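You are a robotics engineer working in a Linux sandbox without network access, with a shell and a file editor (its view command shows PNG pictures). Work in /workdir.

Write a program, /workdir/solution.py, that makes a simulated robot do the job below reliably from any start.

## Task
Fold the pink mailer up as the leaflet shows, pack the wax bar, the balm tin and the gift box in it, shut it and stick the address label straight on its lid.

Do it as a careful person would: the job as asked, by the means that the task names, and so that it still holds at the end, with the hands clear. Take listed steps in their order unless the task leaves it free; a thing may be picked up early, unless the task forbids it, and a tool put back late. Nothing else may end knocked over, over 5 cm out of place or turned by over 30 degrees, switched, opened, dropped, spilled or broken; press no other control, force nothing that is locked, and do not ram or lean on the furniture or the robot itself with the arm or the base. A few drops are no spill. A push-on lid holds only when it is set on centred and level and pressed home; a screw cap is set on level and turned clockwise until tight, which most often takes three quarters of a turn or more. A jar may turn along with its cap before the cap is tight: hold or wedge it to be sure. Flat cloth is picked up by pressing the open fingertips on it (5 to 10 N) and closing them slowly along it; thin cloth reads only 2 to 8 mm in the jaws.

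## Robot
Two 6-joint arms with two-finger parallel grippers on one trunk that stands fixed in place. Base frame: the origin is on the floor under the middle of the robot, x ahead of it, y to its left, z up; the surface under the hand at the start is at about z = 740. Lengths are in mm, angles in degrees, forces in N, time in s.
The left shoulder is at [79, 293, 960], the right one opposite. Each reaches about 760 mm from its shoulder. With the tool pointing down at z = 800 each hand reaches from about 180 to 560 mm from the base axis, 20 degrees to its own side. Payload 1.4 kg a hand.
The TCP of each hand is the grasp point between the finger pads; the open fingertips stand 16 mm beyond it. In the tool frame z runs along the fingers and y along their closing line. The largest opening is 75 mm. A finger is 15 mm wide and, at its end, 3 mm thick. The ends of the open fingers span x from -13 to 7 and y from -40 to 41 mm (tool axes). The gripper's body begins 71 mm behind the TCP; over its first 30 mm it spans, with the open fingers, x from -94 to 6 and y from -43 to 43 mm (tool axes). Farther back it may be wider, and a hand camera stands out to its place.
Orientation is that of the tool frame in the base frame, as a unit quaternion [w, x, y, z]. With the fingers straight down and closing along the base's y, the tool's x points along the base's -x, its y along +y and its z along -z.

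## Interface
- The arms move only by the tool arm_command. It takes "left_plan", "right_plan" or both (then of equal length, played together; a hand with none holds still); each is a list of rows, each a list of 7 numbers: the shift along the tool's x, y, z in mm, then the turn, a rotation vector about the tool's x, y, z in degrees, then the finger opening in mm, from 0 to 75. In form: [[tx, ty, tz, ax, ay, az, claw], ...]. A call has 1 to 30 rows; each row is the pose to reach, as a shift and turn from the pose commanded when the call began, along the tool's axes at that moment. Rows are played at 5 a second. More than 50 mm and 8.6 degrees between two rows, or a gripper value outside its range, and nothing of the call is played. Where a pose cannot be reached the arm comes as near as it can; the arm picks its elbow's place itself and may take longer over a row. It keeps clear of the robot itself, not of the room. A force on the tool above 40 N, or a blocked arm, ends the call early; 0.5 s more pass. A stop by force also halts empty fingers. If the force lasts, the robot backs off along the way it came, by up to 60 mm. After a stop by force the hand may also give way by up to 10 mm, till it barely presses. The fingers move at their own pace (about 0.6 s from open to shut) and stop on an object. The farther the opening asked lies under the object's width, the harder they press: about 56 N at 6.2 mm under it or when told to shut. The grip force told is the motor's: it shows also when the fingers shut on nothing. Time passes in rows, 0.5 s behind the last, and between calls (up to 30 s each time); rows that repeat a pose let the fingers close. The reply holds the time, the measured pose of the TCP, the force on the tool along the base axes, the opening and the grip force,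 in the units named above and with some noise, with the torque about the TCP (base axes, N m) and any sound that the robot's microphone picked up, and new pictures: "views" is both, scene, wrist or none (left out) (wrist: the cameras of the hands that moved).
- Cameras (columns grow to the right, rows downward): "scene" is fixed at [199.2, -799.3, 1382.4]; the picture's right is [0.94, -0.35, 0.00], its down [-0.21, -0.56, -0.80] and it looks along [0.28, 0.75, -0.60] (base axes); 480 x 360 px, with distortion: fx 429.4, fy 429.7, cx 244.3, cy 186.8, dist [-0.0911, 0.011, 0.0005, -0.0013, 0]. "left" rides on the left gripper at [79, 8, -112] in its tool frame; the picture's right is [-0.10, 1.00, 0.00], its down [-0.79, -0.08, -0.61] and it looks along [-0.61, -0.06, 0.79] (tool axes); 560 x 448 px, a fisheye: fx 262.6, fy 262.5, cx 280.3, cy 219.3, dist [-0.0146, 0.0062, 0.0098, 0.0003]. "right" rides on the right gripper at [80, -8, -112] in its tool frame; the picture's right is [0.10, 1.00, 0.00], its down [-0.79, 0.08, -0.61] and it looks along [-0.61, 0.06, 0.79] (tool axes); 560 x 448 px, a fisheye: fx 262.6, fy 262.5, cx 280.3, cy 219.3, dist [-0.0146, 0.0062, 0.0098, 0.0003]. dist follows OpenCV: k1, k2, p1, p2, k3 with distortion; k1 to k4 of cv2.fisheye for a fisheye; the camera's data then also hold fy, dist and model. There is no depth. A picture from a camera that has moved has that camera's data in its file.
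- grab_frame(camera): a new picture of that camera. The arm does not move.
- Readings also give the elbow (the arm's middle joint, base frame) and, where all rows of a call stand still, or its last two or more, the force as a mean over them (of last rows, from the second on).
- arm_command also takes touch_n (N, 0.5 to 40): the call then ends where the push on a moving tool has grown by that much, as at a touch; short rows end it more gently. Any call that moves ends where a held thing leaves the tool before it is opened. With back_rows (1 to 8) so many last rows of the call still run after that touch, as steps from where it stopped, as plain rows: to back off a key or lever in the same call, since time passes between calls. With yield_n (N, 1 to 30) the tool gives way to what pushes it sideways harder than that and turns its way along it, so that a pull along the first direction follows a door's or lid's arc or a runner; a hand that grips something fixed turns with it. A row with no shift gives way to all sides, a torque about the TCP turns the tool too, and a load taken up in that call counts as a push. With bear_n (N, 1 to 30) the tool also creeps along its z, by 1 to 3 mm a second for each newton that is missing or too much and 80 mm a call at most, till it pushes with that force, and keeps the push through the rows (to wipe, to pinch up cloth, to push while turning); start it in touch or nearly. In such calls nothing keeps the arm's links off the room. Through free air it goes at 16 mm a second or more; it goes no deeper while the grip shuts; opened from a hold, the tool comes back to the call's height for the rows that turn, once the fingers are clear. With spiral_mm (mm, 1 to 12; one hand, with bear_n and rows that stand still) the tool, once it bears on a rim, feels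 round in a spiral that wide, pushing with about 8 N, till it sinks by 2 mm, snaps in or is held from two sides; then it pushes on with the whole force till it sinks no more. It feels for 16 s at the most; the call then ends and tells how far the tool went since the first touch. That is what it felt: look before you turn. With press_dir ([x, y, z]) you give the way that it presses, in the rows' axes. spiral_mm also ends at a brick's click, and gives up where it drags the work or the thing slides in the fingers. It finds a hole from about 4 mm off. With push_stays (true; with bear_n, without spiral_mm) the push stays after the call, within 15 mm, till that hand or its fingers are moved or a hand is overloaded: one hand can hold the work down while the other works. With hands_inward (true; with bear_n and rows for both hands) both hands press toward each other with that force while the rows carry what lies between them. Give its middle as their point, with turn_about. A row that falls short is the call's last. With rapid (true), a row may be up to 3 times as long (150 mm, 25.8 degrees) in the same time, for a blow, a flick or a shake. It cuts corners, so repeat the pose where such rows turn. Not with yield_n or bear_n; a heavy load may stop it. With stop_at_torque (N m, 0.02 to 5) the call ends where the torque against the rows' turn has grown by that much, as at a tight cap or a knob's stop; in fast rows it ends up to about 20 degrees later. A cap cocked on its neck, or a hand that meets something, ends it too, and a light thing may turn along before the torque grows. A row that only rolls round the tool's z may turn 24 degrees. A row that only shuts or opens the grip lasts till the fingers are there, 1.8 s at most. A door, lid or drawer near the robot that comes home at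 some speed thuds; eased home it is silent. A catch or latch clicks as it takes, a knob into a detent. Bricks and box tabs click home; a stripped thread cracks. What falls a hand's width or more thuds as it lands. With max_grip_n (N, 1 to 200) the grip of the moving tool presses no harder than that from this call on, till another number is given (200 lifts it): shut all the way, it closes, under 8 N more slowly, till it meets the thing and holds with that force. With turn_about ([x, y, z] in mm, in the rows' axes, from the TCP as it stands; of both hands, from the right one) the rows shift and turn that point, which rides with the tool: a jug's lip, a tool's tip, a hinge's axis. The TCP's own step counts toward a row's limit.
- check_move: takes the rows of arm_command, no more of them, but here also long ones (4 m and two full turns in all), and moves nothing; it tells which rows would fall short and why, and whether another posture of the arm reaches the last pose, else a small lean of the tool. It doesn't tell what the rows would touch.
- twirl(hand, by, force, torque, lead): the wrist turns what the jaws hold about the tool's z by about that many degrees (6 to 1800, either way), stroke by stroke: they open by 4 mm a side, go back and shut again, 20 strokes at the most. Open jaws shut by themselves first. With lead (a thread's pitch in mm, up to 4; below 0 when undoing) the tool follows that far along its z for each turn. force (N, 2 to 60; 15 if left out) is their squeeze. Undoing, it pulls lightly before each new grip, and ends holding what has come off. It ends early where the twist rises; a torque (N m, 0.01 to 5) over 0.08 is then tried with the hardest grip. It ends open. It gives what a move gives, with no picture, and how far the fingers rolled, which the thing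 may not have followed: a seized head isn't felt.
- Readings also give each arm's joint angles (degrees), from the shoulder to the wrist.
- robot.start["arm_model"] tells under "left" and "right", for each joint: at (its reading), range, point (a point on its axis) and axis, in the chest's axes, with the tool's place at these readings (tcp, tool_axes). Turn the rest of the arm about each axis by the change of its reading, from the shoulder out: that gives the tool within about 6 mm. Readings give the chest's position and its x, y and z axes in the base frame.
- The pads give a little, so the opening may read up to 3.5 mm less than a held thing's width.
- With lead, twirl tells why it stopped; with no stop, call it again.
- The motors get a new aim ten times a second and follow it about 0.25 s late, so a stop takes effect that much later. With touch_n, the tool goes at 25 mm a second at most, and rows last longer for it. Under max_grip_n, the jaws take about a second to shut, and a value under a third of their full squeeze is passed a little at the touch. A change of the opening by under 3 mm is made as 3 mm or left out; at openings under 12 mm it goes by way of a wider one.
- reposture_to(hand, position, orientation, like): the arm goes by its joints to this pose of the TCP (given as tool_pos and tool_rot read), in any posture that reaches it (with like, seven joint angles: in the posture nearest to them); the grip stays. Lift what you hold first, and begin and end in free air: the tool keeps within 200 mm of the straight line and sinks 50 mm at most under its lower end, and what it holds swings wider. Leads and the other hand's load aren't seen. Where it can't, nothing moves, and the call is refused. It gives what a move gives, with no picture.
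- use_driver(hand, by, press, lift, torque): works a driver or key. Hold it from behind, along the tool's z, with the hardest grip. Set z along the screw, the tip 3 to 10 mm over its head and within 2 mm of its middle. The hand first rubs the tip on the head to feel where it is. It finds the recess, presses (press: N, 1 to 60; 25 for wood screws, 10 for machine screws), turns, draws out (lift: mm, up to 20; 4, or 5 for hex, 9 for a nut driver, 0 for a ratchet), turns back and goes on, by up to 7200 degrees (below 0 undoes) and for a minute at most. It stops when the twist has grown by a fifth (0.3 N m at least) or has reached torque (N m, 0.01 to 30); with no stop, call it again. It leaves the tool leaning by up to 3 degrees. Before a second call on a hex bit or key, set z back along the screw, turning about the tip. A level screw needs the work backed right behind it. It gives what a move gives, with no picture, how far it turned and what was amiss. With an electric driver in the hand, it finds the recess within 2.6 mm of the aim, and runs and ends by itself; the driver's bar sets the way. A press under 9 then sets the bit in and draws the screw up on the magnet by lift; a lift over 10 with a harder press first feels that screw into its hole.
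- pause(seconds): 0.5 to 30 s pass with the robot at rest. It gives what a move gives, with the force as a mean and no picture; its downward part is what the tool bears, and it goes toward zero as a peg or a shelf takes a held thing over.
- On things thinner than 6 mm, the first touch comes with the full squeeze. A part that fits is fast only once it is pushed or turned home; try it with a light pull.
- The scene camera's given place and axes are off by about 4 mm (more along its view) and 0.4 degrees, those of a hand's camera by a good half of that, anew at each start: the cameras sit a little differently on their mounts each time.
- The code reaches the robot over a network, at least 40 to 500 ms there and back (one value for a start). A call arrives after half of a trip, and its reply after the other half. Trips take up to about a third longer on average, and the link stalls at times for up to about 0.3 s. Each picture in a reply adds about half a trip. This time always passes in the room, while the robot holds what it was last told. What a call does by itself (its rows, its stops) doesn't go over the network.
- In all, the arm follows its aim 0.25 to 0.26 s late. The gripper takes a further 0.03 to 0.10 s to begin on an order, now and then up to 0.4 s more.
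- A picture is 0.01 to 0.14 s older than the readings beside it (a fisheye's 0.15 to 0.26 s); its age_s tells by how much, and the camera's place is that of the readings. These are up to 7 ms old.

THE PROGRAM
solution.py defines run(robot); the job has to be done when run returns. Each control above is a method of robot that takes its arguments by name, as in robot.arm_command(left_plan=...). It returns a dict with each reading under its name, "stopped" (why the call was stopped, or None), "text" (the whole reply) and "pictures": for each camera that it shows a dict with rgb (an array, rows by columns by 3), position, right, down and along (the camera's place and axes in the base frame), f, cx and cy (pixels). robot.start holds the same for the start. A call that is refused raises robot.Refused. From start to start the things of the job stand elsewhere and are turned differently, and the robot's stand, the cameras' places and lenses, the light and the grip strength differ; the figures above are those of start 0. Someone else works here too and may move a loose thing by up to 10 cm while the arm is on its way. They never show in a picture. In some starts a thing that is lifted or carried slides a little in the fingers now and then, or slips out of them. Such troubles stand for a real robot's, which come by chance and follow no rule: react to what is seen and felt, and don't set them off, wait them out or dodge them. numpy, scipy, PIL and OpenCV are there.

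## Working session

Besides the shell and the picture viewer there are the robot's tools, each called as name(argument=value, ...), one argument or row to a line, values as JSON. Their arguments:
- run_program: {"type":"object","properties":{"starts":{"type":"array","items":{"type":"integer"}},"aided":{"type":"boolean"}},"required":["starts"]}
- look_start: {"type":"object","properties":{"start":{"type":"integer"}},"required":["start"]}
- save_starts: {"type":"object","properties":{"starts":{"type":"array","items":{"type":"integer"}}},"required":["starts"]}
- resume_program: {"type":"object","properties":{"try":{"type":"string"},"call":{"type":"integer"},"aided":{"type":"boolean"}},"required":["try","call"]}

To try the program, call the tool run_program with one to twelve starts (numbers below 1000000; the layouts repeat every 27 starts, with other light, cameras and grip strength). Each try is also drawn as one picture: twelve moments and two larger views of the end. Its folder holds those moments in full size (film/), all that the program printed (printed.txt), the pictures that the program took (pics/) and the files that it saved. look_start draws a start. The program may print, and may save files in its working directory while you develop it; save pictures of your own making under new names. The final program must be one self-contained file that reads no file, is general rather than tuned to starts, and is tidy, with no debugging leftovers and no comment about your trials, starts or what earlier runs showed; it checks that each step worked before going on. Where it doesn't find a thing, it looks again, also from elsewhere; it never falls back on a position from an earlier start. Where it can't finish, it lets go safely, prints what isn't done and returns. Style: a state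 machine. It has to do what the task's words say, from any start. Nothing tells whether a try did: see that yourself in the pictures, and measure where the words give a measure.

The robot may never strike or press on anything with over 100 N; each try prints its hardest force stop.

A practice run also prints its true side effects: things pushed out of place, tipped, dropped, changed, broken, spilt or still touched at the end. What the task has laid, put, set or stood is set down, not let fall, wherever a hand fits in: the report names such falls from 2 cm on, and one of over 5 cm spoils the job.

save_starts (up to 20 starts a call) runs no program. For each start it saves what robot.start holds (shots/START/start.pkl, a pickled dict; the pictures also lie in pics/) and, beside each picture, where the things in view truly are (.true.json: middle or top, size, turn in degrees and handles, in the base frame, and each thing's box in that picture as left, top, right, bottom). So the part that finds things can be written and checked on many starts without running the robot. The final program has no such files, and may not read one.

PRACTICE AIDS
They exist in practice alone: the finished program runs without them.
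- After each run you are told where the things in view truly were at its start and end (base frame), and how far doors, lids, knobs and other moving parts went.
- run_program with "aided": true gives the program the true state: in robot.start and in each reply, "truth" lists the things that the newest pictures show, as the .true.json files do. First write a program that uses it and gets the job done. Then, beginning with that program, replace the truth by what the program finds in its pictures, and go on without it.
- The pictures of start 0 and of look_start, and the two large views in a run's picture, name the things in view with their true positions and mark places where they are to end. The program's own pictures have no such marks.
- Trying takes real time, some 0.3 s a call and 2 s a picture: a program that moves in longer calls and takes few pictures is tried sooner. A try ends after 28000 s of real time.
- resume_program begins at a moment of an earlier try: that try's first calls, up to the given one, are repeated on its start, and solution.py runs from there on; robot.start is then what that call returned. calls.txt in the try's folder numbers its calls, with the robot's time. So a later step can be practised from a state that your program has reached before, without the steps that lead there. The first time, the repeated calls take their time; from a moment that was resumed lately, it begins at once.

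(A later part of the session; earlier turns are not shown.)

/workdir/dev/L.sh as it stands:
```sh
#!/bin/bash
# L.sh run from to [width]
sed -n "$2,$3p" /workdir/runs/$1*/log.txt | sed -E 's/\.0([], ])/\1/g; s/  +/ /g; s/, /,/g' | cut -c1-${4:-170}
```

run_program(
  starts=[0,8,17],
  aided=true,
)

```text
start 0: the program ran to its end; ended at 632 s after 248 calls; force stops 0; side effects: none; picture: runs/070_start0/film.png
truly, at the start (base frame, mm): pink mailer middle [362.0, -96.0, 741.0], turned -73.0 degrees; wax bar middle [435.0, 245.0, 753.0], turned -79.0 degrees; pink mailer inside top [366.0, -95.0, 743.0], turned -73.0 degrees; balm tin middle [350.0, 224.0, 753.0], turned -68.0 degrees; gift box middle [521.0, 266.0, 753.0], turned -72.0 degrees; address label middle [431.0, -420.0, 815.0], turned -54.0 degrees; pink mailer left inner wall middle [303.0, 92.0, 741.0], turned to 0.0 degrees (shut 90.0, open 0.0); order tray middle [435.0, 245.0, 744.0], turned -76.0 degrees; pink mailer left wall top middle [313.0, 58.0, 741.0], turned to 0.0 degrees (shut 90.0, open 0.0); pink mailer front wall middle [277.0, -123.0, 741.0], turned to 0.0 degrees (shut 90.0, open 0.0); pink mailer left back ear middle [411.0, 40.0, 741.0], turned to 0.0 degrees (shut 90.0, open 0.0); pink mailer left outer wall middle [324.0, 24.0, 741.0], turned to -0.0 degrees (shut 90.0, open 0.0); pink mailer right front ear middle [313.0, -232.0, 741.0], turned to -0.0 degrees (shut 90.0, open 0.0); pink mailer right outer wall middle [400.0, -216.0, 741.0], turned to -0.0 degrees (shut 90.0, open 0.0); pink mailer left lid wing middle [499.0, 58.0, 741.0], turned to 0.0 degrees (shut 90.0, open 0.0); pink mailer right wall top middle [410.0, -251.0, 741.0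], turned to 0.0 degrees (shut 90.0, open 0.0)
truly, at the end (base frame, mm): pink mailer middle [414.0, -9.0, 779.0], turned -89.0 degrees; wax bar middle [435.0, 245.0, 753.0], turned -79.0 degrees; balm tin middle [350.0, 224.0, 753.0], turned -68.0 degrees; gift box middle [521.0, 266.0, 753.0], turned -72.0 degrees; address label middle [431.0, -420.0, 815.0], turned -54.0 degrees; pink mailer right front ear middle [411.0, -103.0, 831.0], turned to 80.9 degrees (shut 90.0, open 0.0); pink mailer left front ear middle [408.0, 83.0, 831.0], turned to 86.2 degrees (shut 90.0, open 0.0); pink mailer left inner wall middle [459.0, 161.0, 832.0], turned to 1.1 degrees (shut 90.0, open 0.0); pink mailer right inner wall middle [458.0, -184.0, 826.0], turned to 1.1 degrees (shut 90.0, open 0.0); pink mailer right wall top middle [443.0, -157.0, 810.0], turned to 1.0 degrees (shut 90.0, open 0.0); pink mailer left wall top middle [443.0, 135.0, 814.0], turned to 1.0 degrees (shut 90.0, open 0.0); pink mailer right outer wall middle [429.0, -128.0, 794.0], turned to 36.6 degrees (shut 90.0, open 0.0); pink mailer left outer wall middle [427.0, 109.0, 796.0], turned to 42.5 degrees (shut 90.0, open 0.0); pink mailer front wall middle [389.0, -9.0, 844.0], turned to 79.4 degrees (shut 90.0, open 0.0); pink mailer right back ear middle [489.0, -106.0, 765.0], turned to 71.2 degrees (shut 90.0, open 0.0); pink mailer left back ear middle [486.0, 89.0, 765.0], turned to 72.4 degrees (shut 90.0, open 0.0)
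truly, parts that move: pink mailer left inner wall turns from 90 (shut) to 0 (open) degrees: 0 at the start, 0 to 4.6 on the way, 1.1 at the end; pink mailer left wall top turns from 90 (shut) to 0 (open) degrees: 0 at the start, 0 to 5.5 on the way, 1 at the end; pink mailer front wall turns from 90 (shut) to 0 (open) degrees: 0 at the start, 0 to 143.7 on the way, 79.4 at the end; pink mailer left back ear turns from 90 (shut) to 0 (open) degrees: 0 at the start, 0 to 142.2 on the way, 72.4 at the end; pink mailer left outer wall turns from 90 (shut) to 0 (open) degrees: -0 at the start, -0 to 95.8 on the way, 42.5 at the end; pink mailer right front ear turns from 90 (shut) to 0 (open) degrees: -0 at the start, -19.8 to 139.1 on the way, 80.9 at the end; pink mailer right outer wall turns from 90 (shut) to 0 (open) degrees: -0 at the start, -0 to 95.3 on the way, 36.6 at the end; pink mailer left lid wing turns from 90 (shut) to 0 (open) degrees: 0 at the start, 0 to 0.2 on the way, 0.2 at the end

start 8: the program ran to its end; ended at 941 s after 391 calls; force stops 1, the hardest at 48 N; side effects: none; picture: runs/070_start8/film.png
truly, at the start (base frame, mm): pink mailer middle [363.0, 31.0, 741.0], turned -66.0 degrees; wax bar middle [401.0, 344.0, 753.0], turned -106.0 degrees; pink mailer inside top [366.0, 33.0, 743.0], turned -66.0 degrees; balm tin middle [315.0, 364.0, 753.0], turned -95.0 degrees; gift box middle [486.0, 325.0, 753.0], turned -99.0 degrees; address label middle [377.0, -346.0, 815.0], turned -80.0 degrees; pink mailer front wall middle [282.0, -5.0, 741.0], turned to 0.0 degrees (shut 90.0, open 0.0); pink mailer right front ear middle [331.0, -110.0, 741.0], turned to -0.0 degrees (shut 90.0, open 0.0); pink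 mailer left inner wall middle [281.0, 211.0, 741.0], turned to 0.0 degrees (shut 90.0, open 0.0); pink mailer left wall top middle [296.0, 179.0, 741.0], turned to 0.0 degrees (shut 90.0, open 0.0); pink mailer right outer wall middle [415.0, -83.0, 741.0], turned to -0.0 degrees (shut 90.0, open 0.0); pink mailer left outer wall middle [310.0, 146.0, 741.0], turned to -0.0 degrees (shut 90.0, open 0.0); pink mailer left front ear middle [235.0, 100.0, 741.0], turned to -0.0 degrees (shut 90.0, open 0.0); pink mailer left back ear middle [395.0, 172.0, 741.0], turned to 0.0 degrees (shut 90.0, open 0.0); pink mailer right wall top middle [430.0, -116.0, 741.0], turned to 0.0 degrees (shut 90.0, open 0.0); order tray middle [401.0, 344.0, 744.0], turned -103.0 degrees
truly, at the end (base frame, mm): pink mailer middle [394.0, -35.0, 741.0], turned -94.0 degrees; wax bar middle [401.0, 344.0, 753.0], turned -106.0 degrees; pink mailer inside top [398.0, -35.0, 743.0], turned -94.0 degrees; balm tin middle [315.0, 364.0, 753.0], turned -95.0 degrees; gift box middle [486.0, 325.0, 753.0], turned -99.0 degrees; address label middle [377.0, -346.0, 815.0], turned -80.0 degrees; pink mailer right front ear middle [352.0, -125.0, 776.0], turned to 82.3 degrees (shut 90.0, open 0.0); pink mailer right outer wall middle [387.0, -154.0, 761.0], turned to 36.2 degrees (shut 90.0, open 0.0); pink mailer right wall top middle [385.0, -183.0, 782.0], turned to 0.8 degrees (shut 90.0, open 0.0); pink mailer left inner wall middle [403.0, 107.0, 827.0], turned to 20.8 degrees (shut 90.0, open 0.0); pink mailer right back ear middle [450.0, -136.0, 780.0], turned to 72.5 degrees (shut 90.0, open 0.0); pink mailer right inner wall middle [384.0, -211.0, 804.0], turned to 0.9 degrees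 (shut 90.0, open 0.0); pink mailer front wall middle [333.0, -31.0, 773.0], turned to 80.6 degrees (shut 90.0, open 0.0); pink mailer left wall top middle [403.0, 105.0, 792.0], turned to 22.0 degrees (shut 90.0, open 0.0); pink mailer back wall middle [474.0, -40.0, 765.0], turned to 45.0 degrees (shut 90.0, open 0.0); pink mailer left front ear middle [363.0, 57.0, 776.0], turned to 91.1 degrees (shut 90.0, open 0.0)
truly, parts that move: pink mailer front wall turns from 90 (shut) to 0 (open) degrees: 0 at the start, 0 to 142.6 on the way, 80.6 at the end; pink mailer right front ear turns from 90 (shut) to 0 (open) degrees: -0 at the start, -16.9 to 139.5 on the way, 82.3 at the end; pink mailer left inner wall turns from 90 (shut) to 0 (open) degrees: 0 at the start, 0 to 28.1 on the way, 20.8 at the end; pink mailer left wall top turns from 90 (shut) to 0 (open) degrees: 0 at the start, 0 to 46.8 on the way, 22 at the end; pink mailer right outer wall turns from 90 (shut) to 0 (open) degrees: -0 at the start, -0 to 95.2 on the way, 36.2 at the end; pink mailer left outer wall turns from 90 (shut) to 0 (open) degrees: -0 at the start, -0 to 96.6 on the way, 72 at the end; pink mailer left front ear turns from 90 (shut) to 0 (open) degrees: -0 at the start, -16.9 to 166.2 on the way, 91.1 at the end; pink mailer left back ear turns from 90 (shut) to 0 (open) degrees: 0 at the start, 0 to 142 on the way, 88 at the end

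start 17: the program ran to its end; ended at 1121 s after 448 calls; force stops 0; side effects: none; picture: runs/070_start17/film.png
truly, at the start (base frame, mm): pink mailer middle [418.0, 46.0, 741.0], turned -76.0 degrees; wax bar middle [534.0, 371.0, 753.0], turned -95.0 degrees; pink mailer inside top [421.0, 47.0, 743.0], turned -76.0 degrees; balm tin middle [446.0, 373.0, 753.0], turned -84.0 degrees; gift box middle [622.0, 368.0, 753.0], turned -88.0 degrees; address label middle [515.0, -244.0, 815.0], turned -120.0 degrees; label feeder middle [548.0, -263.0, 777.0], turned -120.0 degrees; pink mailer right inner wall middle [464.0, -146.0, 741.0], turned to 0.0 degrees (shut 90.0, open 0.0); pink mailer right front ear middle [359.0, -87.0, 741.0], turned to -0.0 degrees (shut 90.0, open 0.0); pink mailer right wall top middle [456.0, -112.0, 741.0], turned to 0.0 degrees (shut 90.0, open 0.0); orange t-shirt middle [661.0, -469.0, 770.0], its own corners (two of the hem, then the upper outer ends) [[673.0, -501.0, 749.0], [679.0, -475.0, 741.0], [748.0, -411.0, 741.0], [562.0, -496.0, 742.0]], the middle of its top edge [645.0, -426.0, 742.0], 22% lying open; pink mailer right outer wall middle [447.0, -77.0, 741.0], turned to -0.0 degrees (shut 90.0, open 0.0); order tray middle [534.0, 371.0, 744.0], turned -92.0 degrees; pink mailer left inner wall middle [371.0, 237.0, 741.0], turned to 0.0 degrees (shut 90.0, open 0.0)
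truly, at the end (base frame, mm): pink mailer middle [460.0, 78.0, 741.0], turned -73.0 degrees; wax bar middle [534.0, 371.0, 753.0], turned -95.0 degrees; balm tin middle [446.0, 373.0, 753.0], turned -84.0 degrees; gift box middle [622.0, 368.0, 753.0], turned -88.0 degrees; address label middle [515.0, -244.0, 815.0], turned -120.0 degrees; pink mailer left wall top middle [433.0, 164.0, 807.0], turned to 79.9 degrees (shut 90.0, open 0.0); pink mailer left front ear middle [404.0, 155.0, 772.0], turned to 89.5 degrees (shut 90.0, open 0.0); pink mailer left inner wall middle [434.0, 161.0, 776.0], turned to 99.4 degrees (shut 90.0, open 0.0); pink mailer left outer wall middle [432.0, 168.0, 774.0], turned to 89.6 degrees (shut 90.0, open 0.0); pink mailer right inner wall middle [491.0, -21.0, 806.0], turned to 65.6 degrees (shut 90.0, open 0.0); pink mailer left lid wing middle [488.0, 198.0, 861.0], turned to 0.5 degrees (shut 90.0, open 0.0); pink mailer front wall middle [406.0, 62.0, 774.0], turned to 90.4 degrees (shut 90.0, open 0.0); pink mailer right lid wing middle [551.0, -4.0, 861.0], turned to 0.1 degrees (shut 90.0, open 0.0); pink mailer right front ear middle [458.0, -18.0, 772.0], turned to 86.8 degrees (shut 90.0, open 0.0); pink mailer right wall top middle [501.0, -51.0, 794.0], turned to 49.8 degrees (shut 90.0, open 0.0); pink mailer lid middle [520.0, 97.0, 861.0], turned to -0.1 degrees (shut 90.0, open 0.0)
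truly, parts that move: pink mailer right inner wall turns from 90 (shut) to 0 (open) degrees: 0 at the start, 0 to 111.7 on the way, 65.6 at the end; pink mailer right front ear turns from 90 (shut) to 0 (open) degrees: -0 at the start, -22.3 to 143.7 on the way, 86.8 at the end; pink mailer right wall top turns from 90 (shut) to 0 (open) degrees: 0 at the start, 0 to 98.7 on the way, 49.8 at the end; pink mailer right outer wall turns from 90 (shut) to 0 (open) degrees: -0 at the start, -0 to 95.7 on the way, 48.8 at the end; pink mailer left inner wall turns from 90 (shut) to 0 (open) degrees: 0 at the start, 0 to 108 on the way, 99.4 at the end; pink mailer front wall turns from 90 (shut) to 0 (open) degrees: 0 at the start, 0 to 144.6 on the way, 90.4 at the end; pink mailer right back ear turns from 90 (shut) to 0 (open) degrees: 0 at the start, 0 to 142.9 on the way, 84 at the end; pink mailer left front ear turns from 90 (shut) to 0 (open) degrees: -0 at the start, -22.3 to 158.2 on the way, 89.5 at the end
```

```bash
cd /workdir && for s in 0 8 17; do echo == $s; grep -n "mark\|!!" runs/070_start$s/log.txt | cut -c1-140; done
```

```text
== 0
4:== mark finding_the_other_things 46 t 69.7
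9:== mark placing_the_blank 50 t 82.7
16:== mark raising_the_front_wall 67 t 127.8
22:== mark folding_the_right_ears 87 t 177.4
30:== mark folding_the_left_ears 108 t 249.4
42:== mark raising_the_left_side 139 t 342.2
52:== mark raising_the_right_side 167 t 426.6
64:== mark raising_the_back_wall 203 t 517.4
69:== mark raising_the_back_wall+ 209 t 533.6
77:== mark standing_the_walls_upright 222 t 568.3
83:== mark rolling_the_left_wall 239 t 609.4
84:!! Trouble while rolling the left wall: the walls do not stand upright.
86:!! Trouble while rolling the left wall: the mailer does not look as it should.
88:!! Trouble while rolling the left wall: the mailer does not look as it should.
89:!! Not done: rolling the left wall, and the steps after it.
90:== mark None 248 t 627.9
91:== mark end 248 t 627.9
== 8
4:== mark finding_the_other_things 46 t 71.1
9:== mark placing_the_blank 50 t 86.1
15:== mark raising_the_front_wall 63 t 125.2
21:!! Trouble while raising the front wall: the front stands at -0 degrees.
23:== mark raising_the_front_wall+ 82 t 171.8
24:== mark placing_the_blank+ 84 t 181.7
27:== mark raising_the_front_wall++ 87 t 185.3
33:== mark folding_the_right_ears 106 t 234.9
41:== mark folding_the_left_ears 125 t 297.7
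51:!! Trouble while folding the left ears: the arm was stopped: out of reach.
53:== mark folding_the_left_ears+ 156 t 367.1
59:== mark raising_the_left_side 167 t 401.2
65:== mark raising_the_right_side 178 t 438.5
77:== mark raising_the_back_wall 214 t 529.9
82:!! Trouble while raising the back wall: the back wall does not come up.
84:== mark raising_the_back_wall+ 222 t 544.3
92:== mark raising_the_back_wall++ 235 t 582.0
99:== mark raising_the_back_wall+++ 248 t 614.2
105:== mark standing_the_walls_upright 260 t 640.5
111:== mark rolling_the_left_wall 277 t 681.5
112:!! Trouble while rolling the left wall: the walls do not stand upright.
114:== mark rolling_the_left_wall+ 284 t 702.6
115:== mark raising_the_back_wall++++ 284 t 702.6
119:== mark raising_the_back_wall+++++ 290 t 719.6
125:== mark standing_the_walls_upright+ 302 t 745.4
131:!! Trouble while standing the walls upright: the arm was stopped: stopped in row 9 (right hand): the force on the tool passed its limit 
138:== mark standing_the_walls_upright++ 319 t 778.5
139:== mark raising_the_back_wall++++++ 319 t 778.5
155:== mark standing_the_walls_upright+++ 333 t 811.7
169:== mark rolling_the_left_wall++ 345 t 839.4
213:!! Trouble while rolling the left wall: the tabs of the left wall do not click home.
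222:== mark rolling_the_left_wall+++ 384 t 924.6
223:!! Trouble while rolling the left wall: the walls do not stand upright.
224:!! Not done: rolling the left wall, and the steps after it.
233:== mark None 391 t 941.3
234:== mark end 391 t 941.3
== 17
4:== mark finding_the_other_things 46 t 78.1
9:== mark placing_the_blank 50 t 93.5
15:== mark raising_the_front_wall 63 t 128.9
21:!! Trouble while raising the front wall: the front stands at 0 degrees.
23:== mark raising_the_front_wall+ 83 t 176.8
24:== mark placing_the_blank+ 85 t 187.4
30:== mark raising_the_front_wall++ 97 t 215.5
36:== mark folding_the_right_ears 117 t 264.1
47:== mark folding_the_left_ears 155 t 372.6
59:== mark raising_the_left_side 187 t 466.2
69:== mark raising_the_right_side 215 t 540.2
81:== mark raising_the_back_wall 251 t 637.4
86:== mark raising_the_back_wall+ 257 t 652.6
94:== mark standing_the_walls_upright 270 t 689.5
100:== mark rolling_the_left_wall 289 t 737.7
115:!! Trouble while rolling the left wall: the tabs of the left wall do not click home.
118:== mark rolling_the_left_wall+ 328 t 829.6
119:!! Trouble while rolling the left wall: the walls do not stand upright.
121:== mark rolling_the_left_wall++ 335 t 849.7
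122:== mark raising_the_back_wall++ 335 t 849.7
126:== mark raising_the_back_wall+++ 341 t 866.8
133:== mark standing_the_walls_upright+ 356 t 902.0
137:== mark rolling_the_left_wall+++ 370 t 935.6
146:== mark rolling_the_right_wall 389 t 983.5
161:!! Trouble while rolling the right wall: the tabs of the right wall do not click home.
163:== mark rolling_the_right_wall+ 425 t 1057.8
166:!! Trouble while rolling the right wall: the right hand has shut on 0 mm.
168:== mark rolling_the_right_wall++ 436 t 1088.1
171:!! Trouble while rolling the right wall: the right hand has shut on 0 mm.
172:!! Not done: rolling the right wall, and the steps after it.
173:== mark None 448 t 1120.9
174:== mark end 448 t 1120.9
```

```bash
cd /workdir && dev/L.sh 070_start0 64 89; echo; dev/L.sh 070_start8 9 22;  dev/L.sh 070_start8 41 52; dev/L.sh 070_start8 77 83;  dev/L.sh 070_start8 99 113; echo;  dev/L.sh 070_start17 13 21; dev/L.sh 070_start17 92 171
```

```text
== mark raising_the_back_wall 203 t 517.4
 take_ear (-5,) []
[206] gripped [422,25,742] -1 0 RFE=81 RBE=89 RO=45 RT=1 RI=1 | l (-24,150,175) (1,0,0) F(2,0,0) w75 r (88,-84,26) (0,6,-4) F(0,0,3) w2
[207] ('heaved',np.float64(37.931702714106834)) [408,15,741] -1 0 back=35 RBE=91 | r (51,-94,35) (-13,-4,-9) F(0,1,6) w2
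[209] seen (398,14,-2) [-2.2 -1.2 -0.5] sh0.97 back=34/35 RBE=91/91 RO=49/44
== mark raising_the_back_wall+ 209 t 533.6
 take_ear (35,) []
[212] gripped [407,16,741] -1 0 LBE=90 LO=43 | l (63,90,37) (-3,0,-6) F(-1,1,2) w2
 place [410. -10. 0. 18. 18.]
[213] carried [414,-6,741] 1 0 | l (59,93,37) (-4,2,0) F(4,-1,7) w2 r (60,-82,34) (-4,4,-1) F(-2,1,14) w2
[219] seen (406,-6,1) [-0.5 2.1 -0.5] sh0.99 LBE=93/91 RBE=71
[220] ('heaved',np.float64(88.0)) [403,-2,741] 1 0 back=87 | l (22,91,28) (-8,1,-6) F(-3,1,9) w2 r (-23,-153,174) (-1,1,-1) F(1,0,-1) w75
[222] seen (395,-3,1) [-1. -1. -0.3] sh0.88 back=87/87 RFE=84 RBE=85 RO=38
== mark standing_the_walls_upright 222 t 568.3
[224] pushed [409,-3,741] 4 0 front=74 LFE=83 LBE=87 RO=37 | r (-64,-54,45) (-4,-4,-3) F(-3,-1,0) w0
[225] front | r (-83,-51,75) (0,-1,-1) F(1,0,-2) w0
[231] light [409,-4,741] 4 0 RFE=89 RBE=82 | r (8,-92,20) (-1,-2,-1) F(-1,-1,1) w3
[235] down [401,-5,741] 1 0 front=91 back=41 LFE=86 LBE=72 RFE=91 RBE=71 | l (-1,88,57) (0,0,1) F(0,-2,-1) w36 r (-4,-88,1) (-13,2,-4) F(-1,0,24) w2
[239] seen (395,-7,0) [ 1.5 -1.2 -0.1] sh0.99 front=89/90 back=41/41 LFE=87 LBE=73 RFE=90/91 RBE=80/71
== mark rolling_the_left_wall 239 t 609.4
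!! Trouble while rolling the left wall: the walls do not stand upright.
[246] seen (441,-9,0) [14.8 1. 0.9] sh0.60 front=74/79 back=27/0 RFE=88/81 RBE=81/71 RO=42/37
!! Trouble while rolling the left wall: the mailer does not look as it should.
[248] seen (440,-9,-1) [13.5 1. 0.6] sh0.60 front=72/79 back=27/0 LBE=62 RFE=88/81 RBE=81/71 RO=42/37
!! Trouble while rolling the left wall: the mailer does not look as it should.
!! Not done: rolling the left wall,and the steps after it.

== mark placing_the_blank 50 t 86.1
[54] seen (377,27,24) [ 0. 0.9 -0. ] sh1.00 
 place [390. 30. 0. 18. 12.]
[57] dragged [374,30,742] 4 0 | l (0,140,5) (-2,-2,0) F(-4,0,8) w0 r (0,-142,5) (-5,-4,0) F(4,2,7) w0
[63] seen (388,25,4) [-0.3 0.2 0. ] sh1.00 
 place [390. 30. 0. 15. 12.]
== mark raising_the_front_wall 63 t 125.2
[68] seen (388,26,4) [-0.5 1.1 -0.2] sh1.00 
[72] ('toe',0.4,0.5,-0.4) [374,29,741] 4 0 | l (46,33,6) (-5,-1,-2) F(1,2,24) w60 r (-93,-57,2) (-1,-2,-1) F(-7,-1,-1) w60
[73] under [376,29,741] 5 0 | r (-55,-39,55) (39,7,32) F(0,-1,1) w60
[74] over | r (5,-60,28) (14,-11,-4) F(-2,-1,1) w19
[80] seen (391,26,5) [0.1 1.5 0.1] sh1.00 
!! Trouble while raising the front wall: the front stands at -0 degrees.
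[82] seen (391,26,5) [0.4 1.5 0.1] sh1.00 
== mark folding_the_left_ears 125 t 297.7
[130] seen (394,24,6) [-0.9 0. -0.1] sh1.00 LFE=-0/-4
 place [380. 6. 0. 18. 18.]
 pin (35,90,35) []
[135] seen (395,23,6) [-0.6 -1.1 0.1] sh0.99 
 sweep (40,50) []
[139] swept LFE=134 RBE=73 | l (-31,66,45) (3,12,3) F(1,6,4) w25 r (49,-33,5) (-2,1,-2) F(0,-1,27) w60
 ! 141 stopped in row 1 (left hand): the held thing left the tool; the commanded pose is now the measured one
 ! 142 stopped (left hand): the held thing left the tool; the commanded pose is now the measured one
 ! 147 left hand out of reach,approached as far as the arm can: row 3 (row 3: the arm would meet the robot's body; short by 12 mm and 0 degrees)
!! Trouble while folding the left ears: the arm was stopped: out of reach.
[156] seen (395,23,7) [-0.1 -0.6 -0. ] sh0.99 front=67/67 LFE=101/99
== mark raising_the_back_wall 214 t 529.9
 take_ear (-5,) []
[217] gripped [372,57,742] 0 0 RFE=81 RBE=91 RO=45 RT=1 RI=1 | l (-25,151,175) (0,0,0) F(2,1,0) w75 r (87,-94,25) (-2,-4,-4) F(-1,-2,2) w2
[218] ('heaved',np.float64(5.434700786533931)) [372,57,741] 0 0 back=6 | r (84,-94,28) (-1,-4,-5) F(3,2,4) w2
[220] seen (387,52,-1) [-0. -0.4 -0.1] sh0.99 back=5/6 RFE=71/81 RBE=98/90 RO=46/45
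!! Trouble while raising the back wall: the back wall does not come up.
[222] seen (387,52,-1) [-0.1 -0.1 -0.1] sh0.99 RFE=74/81 RBE=97/90
== mark raising_the_back_wall+++ 248 t 614.2
[251] gripped LO=40 | l (31,90,35) (2,0,1) F(-2,2,2) w2
 place [410. -10. 0. 18. 18.]
[257] seen (404,-10,-2) [ 1. -0.2 -0.3] sh0.99 
[258] ('heaved',np.float64(88.0)) [388,-5,742] -1 0 | l (32,88,37) (3,-2,3) F(-2,-1,9) w2 r (-22,-149,176) (1,1,1) F(0,1,-1) w75
[260] seen (404,-10,-2) [ 0.8 -0.1 -0.1] sh0.99 LBE=91/90
== mark standing_the_walls_upright 260 t 640.5
[262] pushed [394,-8,742] 2 0 front=87 LBE=86 RFE=82 RO=41 | r (-55,-52,50) (5,-2,2) F(-3,-2,1) w0
[263] front [394,-8,741] 2 0 front=84 RFE=81 | r (-85,-50,76) (-1,0,0) F(0,0,-2) w0
[269] light [394,-8,742] 2 0 RFE=89 RBE=82 RO=33 | r (8,-94,19) (-1,-4,-2) F(-2,-4,2) w2
[273] down [393,-3,742] 2 0 front=92 back=42 LBE=72 RBE=73 RO=34 | l (-2,87,67) (-1,-2,1) F(2,-1,-1) w36 r (8,-91,8) (-1,-1,3) F(-1,-1,27) w2
[277] seen (409,-8,2) [ 2.3 -0.5 0.1] sh0.99 front=101/92 back=43/42 LFE=108 LBE=75 RFE=84/88 RBE=82/73 RO=35/34
== mark rolling_the_left_wall 277 t 681.5
!! Trouble while rolling the left wall: the walls do not stand upright.
[284] seen (406,-14,3) [-1.4 -0. -0.3] sh0.99 front=84/84 LFE=98/99 RBE=75/72

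[63] seen (427,3,4) [-0.4 0.2 -0.2] sh0.99 
 place [430. -10. 0. 18. 18.]
== mark raising_the_front_wall 63 t 128.9
[69] seen (429,4,4) [ 1. 1.3 -0.3] sh1.00 
[73] ('toe',0.5,1,-0.4) [423,1,741] 5 0 | l (46,30,5) (-4,-4,-3) F(2,1,25) w60 r (-93,-57,2) (-1,-2,-1) F(-7,-1,-2) w62
[74] under [424,1,741] 5 0 | r (-48,-41,63) (46,5,41) F(-1,0,0) w61
[75] over | r (4,-58,29) (13,-9,-4) F(-1,0,0) w20
[81] seen (430,4,6) [0.4 1.2 0.1] sh1.00 
!! Trouble while raising the front wall: the front stands at 0 degrees.
[268] ('heaved',np.float64(85.07430685331367)) [397,45,741] 0 0 back=85 | l (29,89,38) (-2,-1,2) F(-5,1,12) w2 r (-26,-153,173) (-3,-1,-2) F(0,0,0) w75
[270] seen (402,46,0) [-0.5 -1.1 0.1] sh0.99 back=85/85 LFE=90/92 RBE=83 RO=41
== mark standing_the_walls_upright 270 t 689.5
[272] pushed [400,44,742] 1 0 front=91 RFE=86 RO=40 | r (-56,-50,51) (4,0,3) F(-2,-2,1) w0
[273] front [400,44,741] 1 0 front=86 RFE=84 | r (-84,-50,75) (0,0,-1) F(-1,1,-2) w0
[279] light RFE=89 RBE=88 RO=36 | r (7,-90,20) (-2,0,-1) F(-1,-2,0) w3
[283] down [399,44,742] 1 0 front=91 back=92 LBE=88 LO=43 RBE=90 RO=34 | l (0,90,64) (1,-1,1) F(1,0,-1) w36 r (1,-91,4) (-8,-1,-1) F(-1,-1,26) w3
[289] seen (406,46,1) [ 1.3 -0.9 0.3] sh0.99 front=90/91 back=93/92 RFE=93/90 RBE=84/90 RO=34/34
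== mark rolling_the_left_wall 289 t 737.7
[293] upright [409,31,745] -5 2 front=90 back=94 LO=63 LT=5 LI=6 RFE=93 RBE=94 RO=35 | l (53,128,118) (22,36,0) F(-1,9,2) w13 r (0,-99,8) (4,-9,3) F(-1,-5,9) w4
[294] rolled [414,8,741] -12 0 front=87 back=46 LFE=106 LBE=95 LO=91 LT=35 LI=9 RFE=102 RBE=74 | l (48,90,51) (17,13,16) F(-1,4,7) w41 r (-5,-112,7) (-1,-22,2) F(0,-4,8) 
[295] astride LFE=130 LBE=97 LT=39 | l (60,91,51) (26,15,31) F(-6,9,17) w36
[296] squared LFE=139 LBE=100 LO=92 LT=49 LI=1 | l (58,90,46) (24,14,26) F(-1,9,29) w36
[299] pinched LFE=99 LBE=95 LO=91 LT=37 LI=6 | l (49,89,38) (15,0,18) F(2,1,3) w0
[301] 12 LFE=101 LT=39 LI=0 | l (49,92,36) (15,3,16) F(-4,5,19) w16
[303] pinched LFE=97 LT=32 LI=2 | l (46,97,34) (12,8,14) F(1,2,2) w0
[305] 20 [414,9,741] -13 0 LFE=93 LBE=88 LO=87 LT=24 LI=1 | l (27,109,6) (-7,20,-14) F(-1,1,18) w16
[307] pinched | l (27,110,10) (-7,21,-10) F(0,1,-1) w0
[309] 26 [415,9,741] -13 0 LBE=86 LO=86 | l (20,110,3) (-14,21,-17) F(-3,2,24) w16 r (-5,-110,7) (-2,-20,2) F(1,-4,7) w3
[311] pinched [416,9,741] -14 0 LT=25 | l (24,109,7) (-10,20,-13) F(-1,1,0) w0
[313] 26 [417,9,741] -15 0 LT=24 RFE=103 | l (22,108,4) (-12,19,-16) F(-3,1,23) w16 r (-5,-108,7) (-1,-18,2) F(1,-3,8) w3
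[315] pinched [418,10,741] -15 0 LT=26 | l (24,109,8) (-10,20,-12) F(-1,2,-1) w0
[317] 30 [418,10,741] -16 0 LT=24 | l (18,108,2) (-16,19,-18) F(-3,1,27) w16
!! Trouble while rolling the left wall: the tabs of the left wall do not click home.
[325] seen (426,11,-16) [ 2. -0.9 0.1] sh0.90 back=82/46 LO=61 RFE=99/104 RBE=84/73
[328] seen (427,12,-15) [ 2.4 -1.8 0.6] sh0.95 front=83/87 back=68/46 LT=1/24 RFE=105/104 RBE=79/73
== mark rolling_the_left_wall+ 328 t 829.6
!! Trouble while rolling the left wall: the walls do not stand upright.
[335] seen (425,15,-17) [-0.7 0.2 -0.3] sh0.98 back=45/45 LBE=86/73 LO=61/49 LT=1/24 RFE=87/84 RBE=73/73
== mark rolling_the_left_wall++ 335 t 849.7
== mark raising_the_back_wall++ 335 t 849.7
[338] gripped [420,10,742] -16 0 front=83 RFE=84 RBE=90 RO=37 | l (-24,145,175) (1,-1,0) F(-3,-1,-1) w75 r (59,-91,42) (1,-1,-1) F(0,-1,2) w2
[339] ('heaved',np.float64(88.0)) [420,12,742] -19 0 back=87 RBE=88 | r (29,-91,34) (0,-1,0) F(1,1,6) w2
[341] seen (427,14,-18) [ 1.3 -0.6 0.6] sh0.99 back=88/87 LBE=70 LO=54 RBE=90/88
== mark raising_the_back_wall+++ 341 t 866.8
[346] gripped LBE=90 LO=44 | l (29,89,34) (0,-1,-1) F(-2,0,1) w2
 place [410. 46. 0. 18. 18.]
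[347] carried [399,42,742] -1 0 | l (26,88,34) (-4,-2,0) F(-3,0,6) w2 r (25,-90,34) (-3,-1,1) F(-5,-1,11) w2
[353] seen (408,44,0) [ 0.1 -0.5 -0.2] sh0.97 LBE=83/89 LO=54/44 LT=1/24 RBE=86
[354] ('heaved',np.float64(88.0)) [403,42,742] 0 0 | l (31,88,35) (2,-2,1) F(1,1,9) w2 r (-21,-148,176) (1,0,1) F(-1,0,-1) w75
[356] seen (409,44,0) [ 0.3 -0.6 -0.3] sh0.96 LBE=89/90 LO=54/44 LT=1/24
== mark standing_the_walls_upright+ 356 t 902.0
[360] light RFE=89 | r (6,-89,20) (-3,1,-1) F(-1,-2,0) w3
[364] down [400,41,742] -1 0 front=92 back=89 LBE=85 RO=31 | l (-3,88,65) (0,0,0) F(1,0,-1) w36 r (1,-91,4) (-8,-1,-1) F(-1,-2,25) w3
[370] seen (406,44,0) [ 1.3 -1.2 0.2] sh0.99 front=91/92 RFE=92/89 RBE=85/89
== mark rolling_the_left_wall+++ 370 t 935.6
[372] upright [400,42,741] -1 0 LBE=89 LO=83 LT=29 LI=2 RBE=90 | l (29,89,117) (-2,-4,1) F(-2,1,1) w19 r (7,-89,8) (3,1,4) F(1,1,6) w3
[373] rolled [400,41,741] -1 0 front=91 LO=90 LT=69 LI=73 RFE=90 RO=34 | l (36,77,39) (5,-1,4) F(-1,-1,2) w41
[374] astride LT=72 LI=79 | l (35,74,24) (1,-2,4) F(-1,1,8) w39
[375] squared LT=73 | l (33,75,20) (-1,-1,0) F(1,0,24) w38
[378] pinched [400,39,741] -1 0 back=88 LFE=90 LI=108 RO=35 | l (36,87,24) (2,-2,4) F(0,-2,2) w9
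 ! 380 heard: click,click
[380] 12 LT=81 LI=99 | l (37,84,25) (3,-5,5) F(0,-1,14) w16
[389] seen (406,43,-1) [ 1. 0.4 -0.4] sh0.98 LO=90/90 LT=90/81 LI=90/100 RFE=88
== mark rolling_the_right_wall 389 t 983.5
[393] upright [400,40,742] -1 0 RO=90 RT=8 RI=6 | l (10,87,37) (1,-4,1) F(0,0,11) w9 r (30,-91,117) (-1,2,1) F(-2,-3,1) w17
[394] rolled [400,40,741] -1 0 RT=99 RI=39 | r (30,-75,36) (-1,3,1) F(-1,0,3) w45
[395] astride RI=53 | r (33,-75,21) (-1,1,1) F(-3,-2,6) w38
[396] squared | r (32,-76,18) (-2,0,-2) F(0,0,26) w37
[399] pinched [400,41,741] -1 0 back=87 RT=69 RI=111 | r (34,-88,23) (0,1,3) F(2,2,1) w9
[401] 12 RI=109 | r (35,-87,25) (1,2,5) F(-3,-3,19) w16
[403] pinched [400,40,742] -1 0 RT=68 RI=112 | r (34,-88,24) (0,1,4) F(-1,0,0) w8
[405] 20 [400,40,741] -1 0 LI=100 RT=71 RI=103 | r (35,-88,23) (1,1,3) F(-2,-2,26) w17
[407] pinched RT=69 RI=112 | r (35,-89,23) (1,0,3) F(-1,0,1) w8
[409] 26 RT=71 RI=103 | r (34,-89,21) (0,0,1) F(0,-3,30) w17
[411] pinched RT=69 RI=111 | r (35,-88,24) (1,1,4) F(-1,-1,1) w8
[413] 26 RT=71 RI=103 | r (34,-88,21) (0,1,1) F(-1,-1,29) w17
[415] pinched [400,40,742] -1 0 RT=69 RI=111 | r (36,-89,23) (2,0,3) F(0,1,-1) w8
[417] 30 [400,40,741] -1 0 RT=71 RI=103 | r (34,-88,21) (0,1,1) F(0,-1,34) w17
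!! Trouble while rolling the right wall: the tabs of the right wall do not click home.
[425] seen (409,42,0) [ 2.6 -0.2 -0.3] sh0.98 RO=46 RT=111
== mark rolling_the_right_wall+ 425 t 1057.8
 reach (0,0,0) [(5,'tip 1','right inner',5)]
[429] light [420,56,741] 9 0 RFE=106 RBE=108 RO=56 RT=35 RI=84 | l (16,104,38) (8,13,2) F(5,1,5) w9 r (14,-57,72) (5,33,51) F(-13,-4,25) w0
!! Trouble while rolling the right wall: the right hand has shut on 0 mm.
[436] seen (420,56,5) [ 1. -0.6 -0.2] sh0.97 RBE=80 RI=1/66
== mark rolling_the_right_wall++ 436 t 1088.1
 reach (0,0,0) [(5,'tip 1','right inner',5)]
[440] light [424,63,741] 10 0 RFE=116 RBE=113 RO=55 RT=34 RI=85 | l (14,97,37) (11,19,1) F(8,3,4) w9 r (-2,-61,72) (-11,29,51) F(-15,-3,26) w0
!! Trouble while rolling the right wall: the right hand has shut on 0 mm.
```

```bash
cd /workdir && cat src/40_motion.py
```

```text
# ---------------------------------------------------------------- moving

class Trouble(Exception):
    """A step did not go as it should."""


class NoRoom(Trouble):
    """There is no clear way for a hand."""


class Slipped(Trouble):
    """What the hand carried has left it."""


class Stop:
    """A place on a hand's way: its pose, its opening and the force that its fingertips exert."""

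    def __init__(self, tool, opening=None, push=(0, 0, 0), angles=None):
        self.tool, self.opening, self.push, self.angles = tool, opening, push, angles or {}


def between(first, last, part):
    """The pose part of the way along the fingertips' straight line."""
    return first @ pose(TIP) @ nudge(difference(first @ pose(TIP), last @ pose(TIP)) * part) @ pose(-TIP)


def eased(run):
    """The rows after the first of a run (rows by arms by values), slowed down toward its end."""
    sizes = np.abs(np.diff(run[..., :6], axis=0) / [1, 1, 1, 2, 2, 2]).max((1, 2)) + 1e-3
    left, rows = np.r_[np.cumsum(sizes[::-1])[::-1], 0], np.arange(len(run))
    marks = [float(rows[-1])]
    while marks[-1] > 1e-6:
        way = np.interp(marks[-1], rows, left)
        marks.append(max(marks[-1] - 1, np.interp(-(way + 0.15 + np.sqrt(1.2 * way)), -left, rows)))
    return np.apply_along_axis(lambda values: np.interp(marks[-2::-1], rows, values), 0, run)


class Hands:
    """Moves both arms to true poses and takes pictures."""

    def __init__(self, robot):
        self.robot = robot
        self.left, self.right = self.arms = [Arm(name, robot.start) for name in ("left", "right")]
        self.reply = robot.start
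        self.clicks = 0
        self.touched = set()    # the folds that the fingers have worked on since the last look

    def call(self, control, **arguments):
        self.reply = getattr(self.robot, control)(**arguments)
        for arm in self.arms:
            arm.read(self.reply)
        self.clicks += sum(line.count("click") for line in self.reply["text"].splitlines() if line.startswith("heard"))
        return self.reply

    def look(self, arm):
        view = View(self.robot.grab_frame(camera=arm.name)["pictures"][arm.name])
        view.arm, view.q, view.slack, view.opening = arm, arm.q, arm.slack, arm.width
        view.told_mount = inverse(arm.reading) @ view.pose
        view.pose = view.reckoned = arm.tool @ arm.true_mount
        return view

    def set_aim(self, arm, aim):
        """Give the motors an aim outright; after this it is known exactly."""
        arm.aim = aim
        x, y, z, w = Rotation.from_matrix(aim[:3, :3]).as_quat().tolist()
        self.call("reposture_to", hand=arm.name, position=aim[:3, 3].tolist(),
                  orientation=[w, x, y, z], like=np.insert(arm.angles(aim), 2, 0).tolist())

    def reposture(self, arm, tool):
        arm.wanted, arm.sense, arm.push = arm.motor_angles(tool), np.zeros(6), np.zeros(3)
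        self.set_aim(arm, arm.chain(arm.wanted)[0])

    def drive(self, plans, openings=None, pushes=None, **options):
        """Play runs of motor angles, openings and forces, five a second."""
        openings = {arm: np.atleast_1d(run) for arm, run in (openings or {}).items()}
        pushes = {arm: np.atleast_2d(run) for arm, run in (pushes or {}).items()}
        count = max(len(run) for runs in (plans, openings, pushes) for run in runs.values())

        def padded(run):
            return np.asarray(run, float)[np.minimum(np.arange(count), len(run) - 1)]

        tracks = {}
        for arm in {**plans, **openings, **pushes}:
            q = np.clip(padded(plans.get(arm, [arm.wanted])), arm.limits[:, 0] + 3, arm.limits[:, 1] - 3)
            tracks[arm] = ([arm.aim, *arm.aims(q, padded(pushes.get(arm, [arm.push])))],
                           padded(openings.get(arm, [arm.opening])))
        rows = []
        for i in range(count):
            sixes = {arm: difference(aims[i], aims[i + 1]) for arm, (aims, _) in tracks.items()}
            size = max(max(np.linalg.norm(s[:3]) / 48, np.linalg.norm(s[3:]) / 8, 1e-6) for s in sixes.values())
            rows += [{arm: (aims[i] @ nudge(sixes[arm] * part), widths[i]) for arm, (aims, widths) in tracks.items()}
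                     for part in steps(0, 1, 1 / size)]
        while rows:
            turns = [max(np.linalg.norm(difference(arm.aim, row[arm][0])[3:]) for arm in row) for row in rows[:30]]
            count = np.sum(np.maximum.accumulate(turns) < 160)
            part, rows = rows[:count], rows[count:]
            arguments = {arm.name + "_plan": [[*difference(arm.aim, row[arm][0]).tolist(), float(row[arm][1])]
                                              for row in part] for arm in tracks}
            for arm in tracks:
                arm.aim, arm.opening = part[-1][arm]
            reply = self.call("arm_command", **arguments, **options)
            why = reply["stopped"] or ("out of reach" if "short by" in reply["text"] else "")
            slipped = "left the tool" in why
            for arm in self.arms:
                if why and arm not in tracks:       # a stop takes the aim from both arms
                    self.set_aim(arm, arm.aim)
            if slipped and not any(arm.held for arm in tracks):      # a fold gave way between the fingers
                done = int(re.search(r"\d+", why + " 30").group())
                for arm in tracks:
                    self.set_aim(arm, part[:done][-1][arm][0])
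                rows = part[min(done, len(part) - 1):] + rows
            elif why:
                for arm in tracks:
                    self.reposture(arm, arm.tool)
                raise (Slipped if slipped else Trouble)(f"the arm was stopped: {why}")

    def play(self, runs, **options):
        """Play rows of motor angles, opening and force for each arm, with a gentle end."""
        rows = eased(np.stack([[np.r_[arm.wanted, arm.opening, arm.push], *run] for arm, run in runs.items()], 1))
        self.drive(*[{arm: rows[:, i, part] for i, arm in enumerate(runs)} for part in (slice(6), 6, slice(7, 10))],
                   **options)

    def together(self, ways, stride=20.0, twist=5.0, **options):
        """Take hands along straight lines through their stops, in step with each other."""
        runs = {arm: [] for arm in ways}
        last = {arm: (arm.goal, np.r_[arm.opening, arm.push]) for arm in ways}
        for stops in zip(*ways.values()):
            stops = [stop if isinstance(stop, Stop) else Stop(stop) for stop in stops]
            sixes = [difference(last[arm][0] @ pose(TIP), stop.tool @ pose(TIP)) for arm, stop in zip(ways, stops)]
            size = max(max(np.linalg.norm(six[:3]) / stride, np.linalg.norm(six[3:]) / twist, 1) for six in sixes)
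            for arm, stop in zip(ways, stops):
                self.touched.update(stop.angles)
                tool, rest = last[arm]
                last[arm] = stop.tool, np.r_[rest[0] if stop.opening is None else stop.opening, stop.push]
                parts = steps(0, 1, 1 / size)
                angles = arm.motor_angles(np.array([between(tool, stop.tool, part) for part in parts]))
                runs[arm] += list(np.c_[angles, rest + np.outer(parts, last[arm][1] - rest)])
        self.play(runs, **options)

    def move(self, arm, *stops, **options):
        self.together({arm: stops}, **options)

    def swing(self, targets, openings=None):
        """Take hands to poses through free air, by the joints."""
        changes = {arm: arm.motor_angles(tool) - arm.wanted for arm, tool in targets.items()}
        size = np.abs(np.array([*changes.values()]) / [4, 4, 5, 6, 6, 7]).max() + 1e-6
        self.play({arm: [np.r_[arm.wanted + change * part, (openings or {}).get(arm, arm.opening), 0, 0, 0]
                         for part in steps(0, 1, 1 / size)] for arm, change in changes.items()})
        for arm, change in changes.items():
            arm.learn_friction(np.abs(change) > 4)

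    def press(self, arm, force):
        """Build up a force on what the fingertips touch."""
        self.drive({}, pushes={arm: np.linspace(arm.push, force, 4)[1:]})

    def insist(self, arms, direction, most, tolerance=2.0):
        """Push harder along a direction until the fingertips have got there; gives what is still missing."""
        for attempt in range(6):
            missing = {arm: (apply(arm.goal, TIP) - apply(arm.tool, TIP)) @ direction for arm in arms}
            more = {arm: min(way / (direction @ arm.compliance() @ direction), most - arm.push @ direction, 3)
                    for arm, way in missing.items() if way > tolerance}
            if max(more.values(), default=0) < 0.2 or attempt == 5:
                return max(missing.values())
            self.drive({}, pushes={arm: arm.push + np.outer(steps(0, force, 1), direction) for arm, force in more.items()})

    def steer(self, ways, **options):
        """Take hands from stop to stop, and make up by force for what their fingertips fall short."""
        extra = {arm: np.zeros(3) for arm in ways}
        for stops in zip(*ways.values()):
            self.together({arm: [Stop(stop.tool, stop.opening, stop.push + extra[arm], stop.angles)]
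                           for arm, stop in zip(ways, stops)}, stride=3, **options)
            self.note(('steer', *[arm.push.round(1).tolist() for arm in ways]))
            for arm in ways:
                extra[arm] += 0.7 * np.linalg.solve(arm.compliance(), apply(arm.goal, TIP) - apply(arm.tool, TIP))
                extra[arm] *= min(1, 4 / (np.linalg.norm(extra[arm]) + 1e-9))

    def grip(self, arm, opening, **options):
        self.drive({}, {arm: [opening] * 2}, **options)
```

```bash
cd /workdir && sed -n 1,75p src/30_mailer.py; ls -t runs | head -14; for r in 064 065 066; do ls -d runs/$r*; done; dev/L.sh 066 1 60
```

```text
# ---------------------------------------------------------------- the mailer
# Its frame lies on the table under the middle of its floor: x runs from the
# front wall to the lid, y to the left. Outlines are those of the flat blank.

CARD = 3.0
HALF_DEPTH, HALF_WIDTH, WALL = 56.5, 93.3, 65.0
LID_DEPTH, LID_HALF_WIDTH, EAR, EAR_AT, SIDE_FLAP = 109.1, 81.8, 51.7, 90.0, 133.9
SIDES = {1: "left", -1: "right"}


def _panels():
    """name -> (parent, point on the crease, crease axis, outline)."""
    def whole(half):
        return half + [(x, -y) for x, y in half[::-1]]

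    rim = HALF_DEPTH + WALL
    lip = rim + LID_DEPTH
    table = {
        "floor": (None, (0, 0), Z, whole([(-HALF_DEPTH, HALF_WIDTH), (HALF_DEPTH, HALF_WIDTH)])),
        "front": ("floor", (-HALF_DEPTH, 0), Y,
                  whole([(-111, 2.5), (-114, 8), (-rim, 10.5), (-rim, EAR_AT), (-HALF_DEPTH, EAR_AT)])),
        "back": ("floor", (HALF_DEPTH, 0), -Y, whole([(HALF_DEPTH, EAR_AT), (rim, EAR_AT)])),
        "lid": ("back", (rim, 0), -Y, whole([(rim, LID_HALF_WIDTH), (lip, LID_HALF_WIDTH)])),
        "tuck": ("lid", (lip, 0), -Y, whole([(lip, 77.4), (270, 77.1), (279, 74.3), (286, 67), (289, 58)])),
    }
    ear = [(58.8, EAR_AT), (59.1, 137.9), (62.6, 141.7), (102.9, 141.7), (117.1, 117), (119.3, EAR_AT)]
    wing = [(123.6, LID_HALF_WIDTH), (124.8, 89), (128.8, 100), (137.3, 112.3), (150.3, 124.6),
            (169.8, 137.5), (204.1, 137.5), (223.7, LID_HALF_WIDTH)]
    for side, name in SIDES.items():
        for part, parent, outline in [
            ("front ear", "front", [(-x, y) for x, y in ear[::-1]]),
            ("back ear", "back", ear),
            ("wing", "lid", wing),
            ("outer", "floor", [(-57.8, HALF_WIDTH), (-57.8, 158.3), (57.8, 158.3), (57.8, HALF_WIDTH)]),
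            ("top", name + " outer", [(-54, 158.3), (-53.8, 165.2), (53.8, 165.2), (54, 158.3)]),
            ("inner", name + " top", [(-53.8, 165.2), (-50.9, 227.2), (50.9, 227.2), (53.8, 165.2)]),
        ]:
            table[f"{name} {part}"] = (parent, (0, side * outline[0][1]), side * X,
                                       [(x, side * y) for x, y in outline][::side])
    return {name: (parent, np.r_[point, CARD / 2], axis, np.array([(x, y, CARD / 2) for x, y in outline]))
            for name, (parent, point, axis, outline) in table.items()}


PANELS = _panels()


def inside(outline, points):
    """Which points lie within a flat outline."""
    x, y = points[..., 0], points[..., 1]
    result = np.zeros(x.shape, bool)
    for a, b in zip(outline, np.roll(outline, 1, 0)):
        if a[1] != b[1]:
            result ^= ((a[1] > y) != (b[1] > y)) & (x < a[0] + (y - a[1]) * (b[0] - a[0]) / (b[1] - a[1]))
    return result


def edge_samples(outline, spacing=4.0):
    """Points along a clockwise outline, each with its tangent and outward direction."""
    rows = []
    for a, b in zip(outline, np.roll(outline, -1, 0)):
        length, along = np.linalg.norm(b - a), unit(b - a)
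        count = int(max(length - 3, 0) / spacing)
        rows += [(a + along * (length / 2 + (i - (count - 1) / 2) * spacing), along, np.cross(Z, along))
                 for i in range(count)]
    return np.array(rows)


def _blank_edge():
    samples = np.vstack([edge_samples(panel[3]) for panel in PANELS.values()])
    for gap in (2, 6):
        beyond = samples[:, 0] + gap * samples[:, 2]
        samples = samples[~np.any([inside(panel[3], beyond) for panel in PANELS.values()], 0)]
    samples[:, 0, 2] = CARD
    return samples
070_start17
070_start8
070_start0
069_start4
069_start0
069_start17
068_start17
068_start0
068_start4
067_start4
067_start17
067_start8
067_start0
066_start5
runs/064_start5
runs/065_start5
runs/066_start5
211 took front=84.9 back=81.5 LO=88.4 LT=74.6 LI=74.9 (34,75,24) (-36,75,74) (0,1,2) 40.6
212 down front=88.3 back=91.3 LO=87.8 LT=72.4 LI=78.1 (34,75,24) (-36,75,74) (-1,0,0) 39.4
[212] [410,-14,742] -1 0 front=88 back=91 LFE=89 LO=88 LT=72 LI=78 RFE=89 RBE=89 RO=14 | l (34,75,24) (0,0,4) F(-1,0,0) w39 r (4,-94,3) (-7,-4,0) F(-2,0,26) w3
216 notch front=87.7 back=90.8 LO=89.8 LT=73.1 LI=106 (34,88,23) (-36,89,74) (2,-1,1) 15.5
== mark notch 216 t 553.3
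 ! 217 heard: click,click
217 10 front=87.7 back=90.8 LO=89.6 LT=80.6 LI=98.7 (35,86,22) (-35,88,73) (1,-1,13) 15.5
== mark end 217 t 554.6
real 54.56 cpu 1.71 pics 0
```

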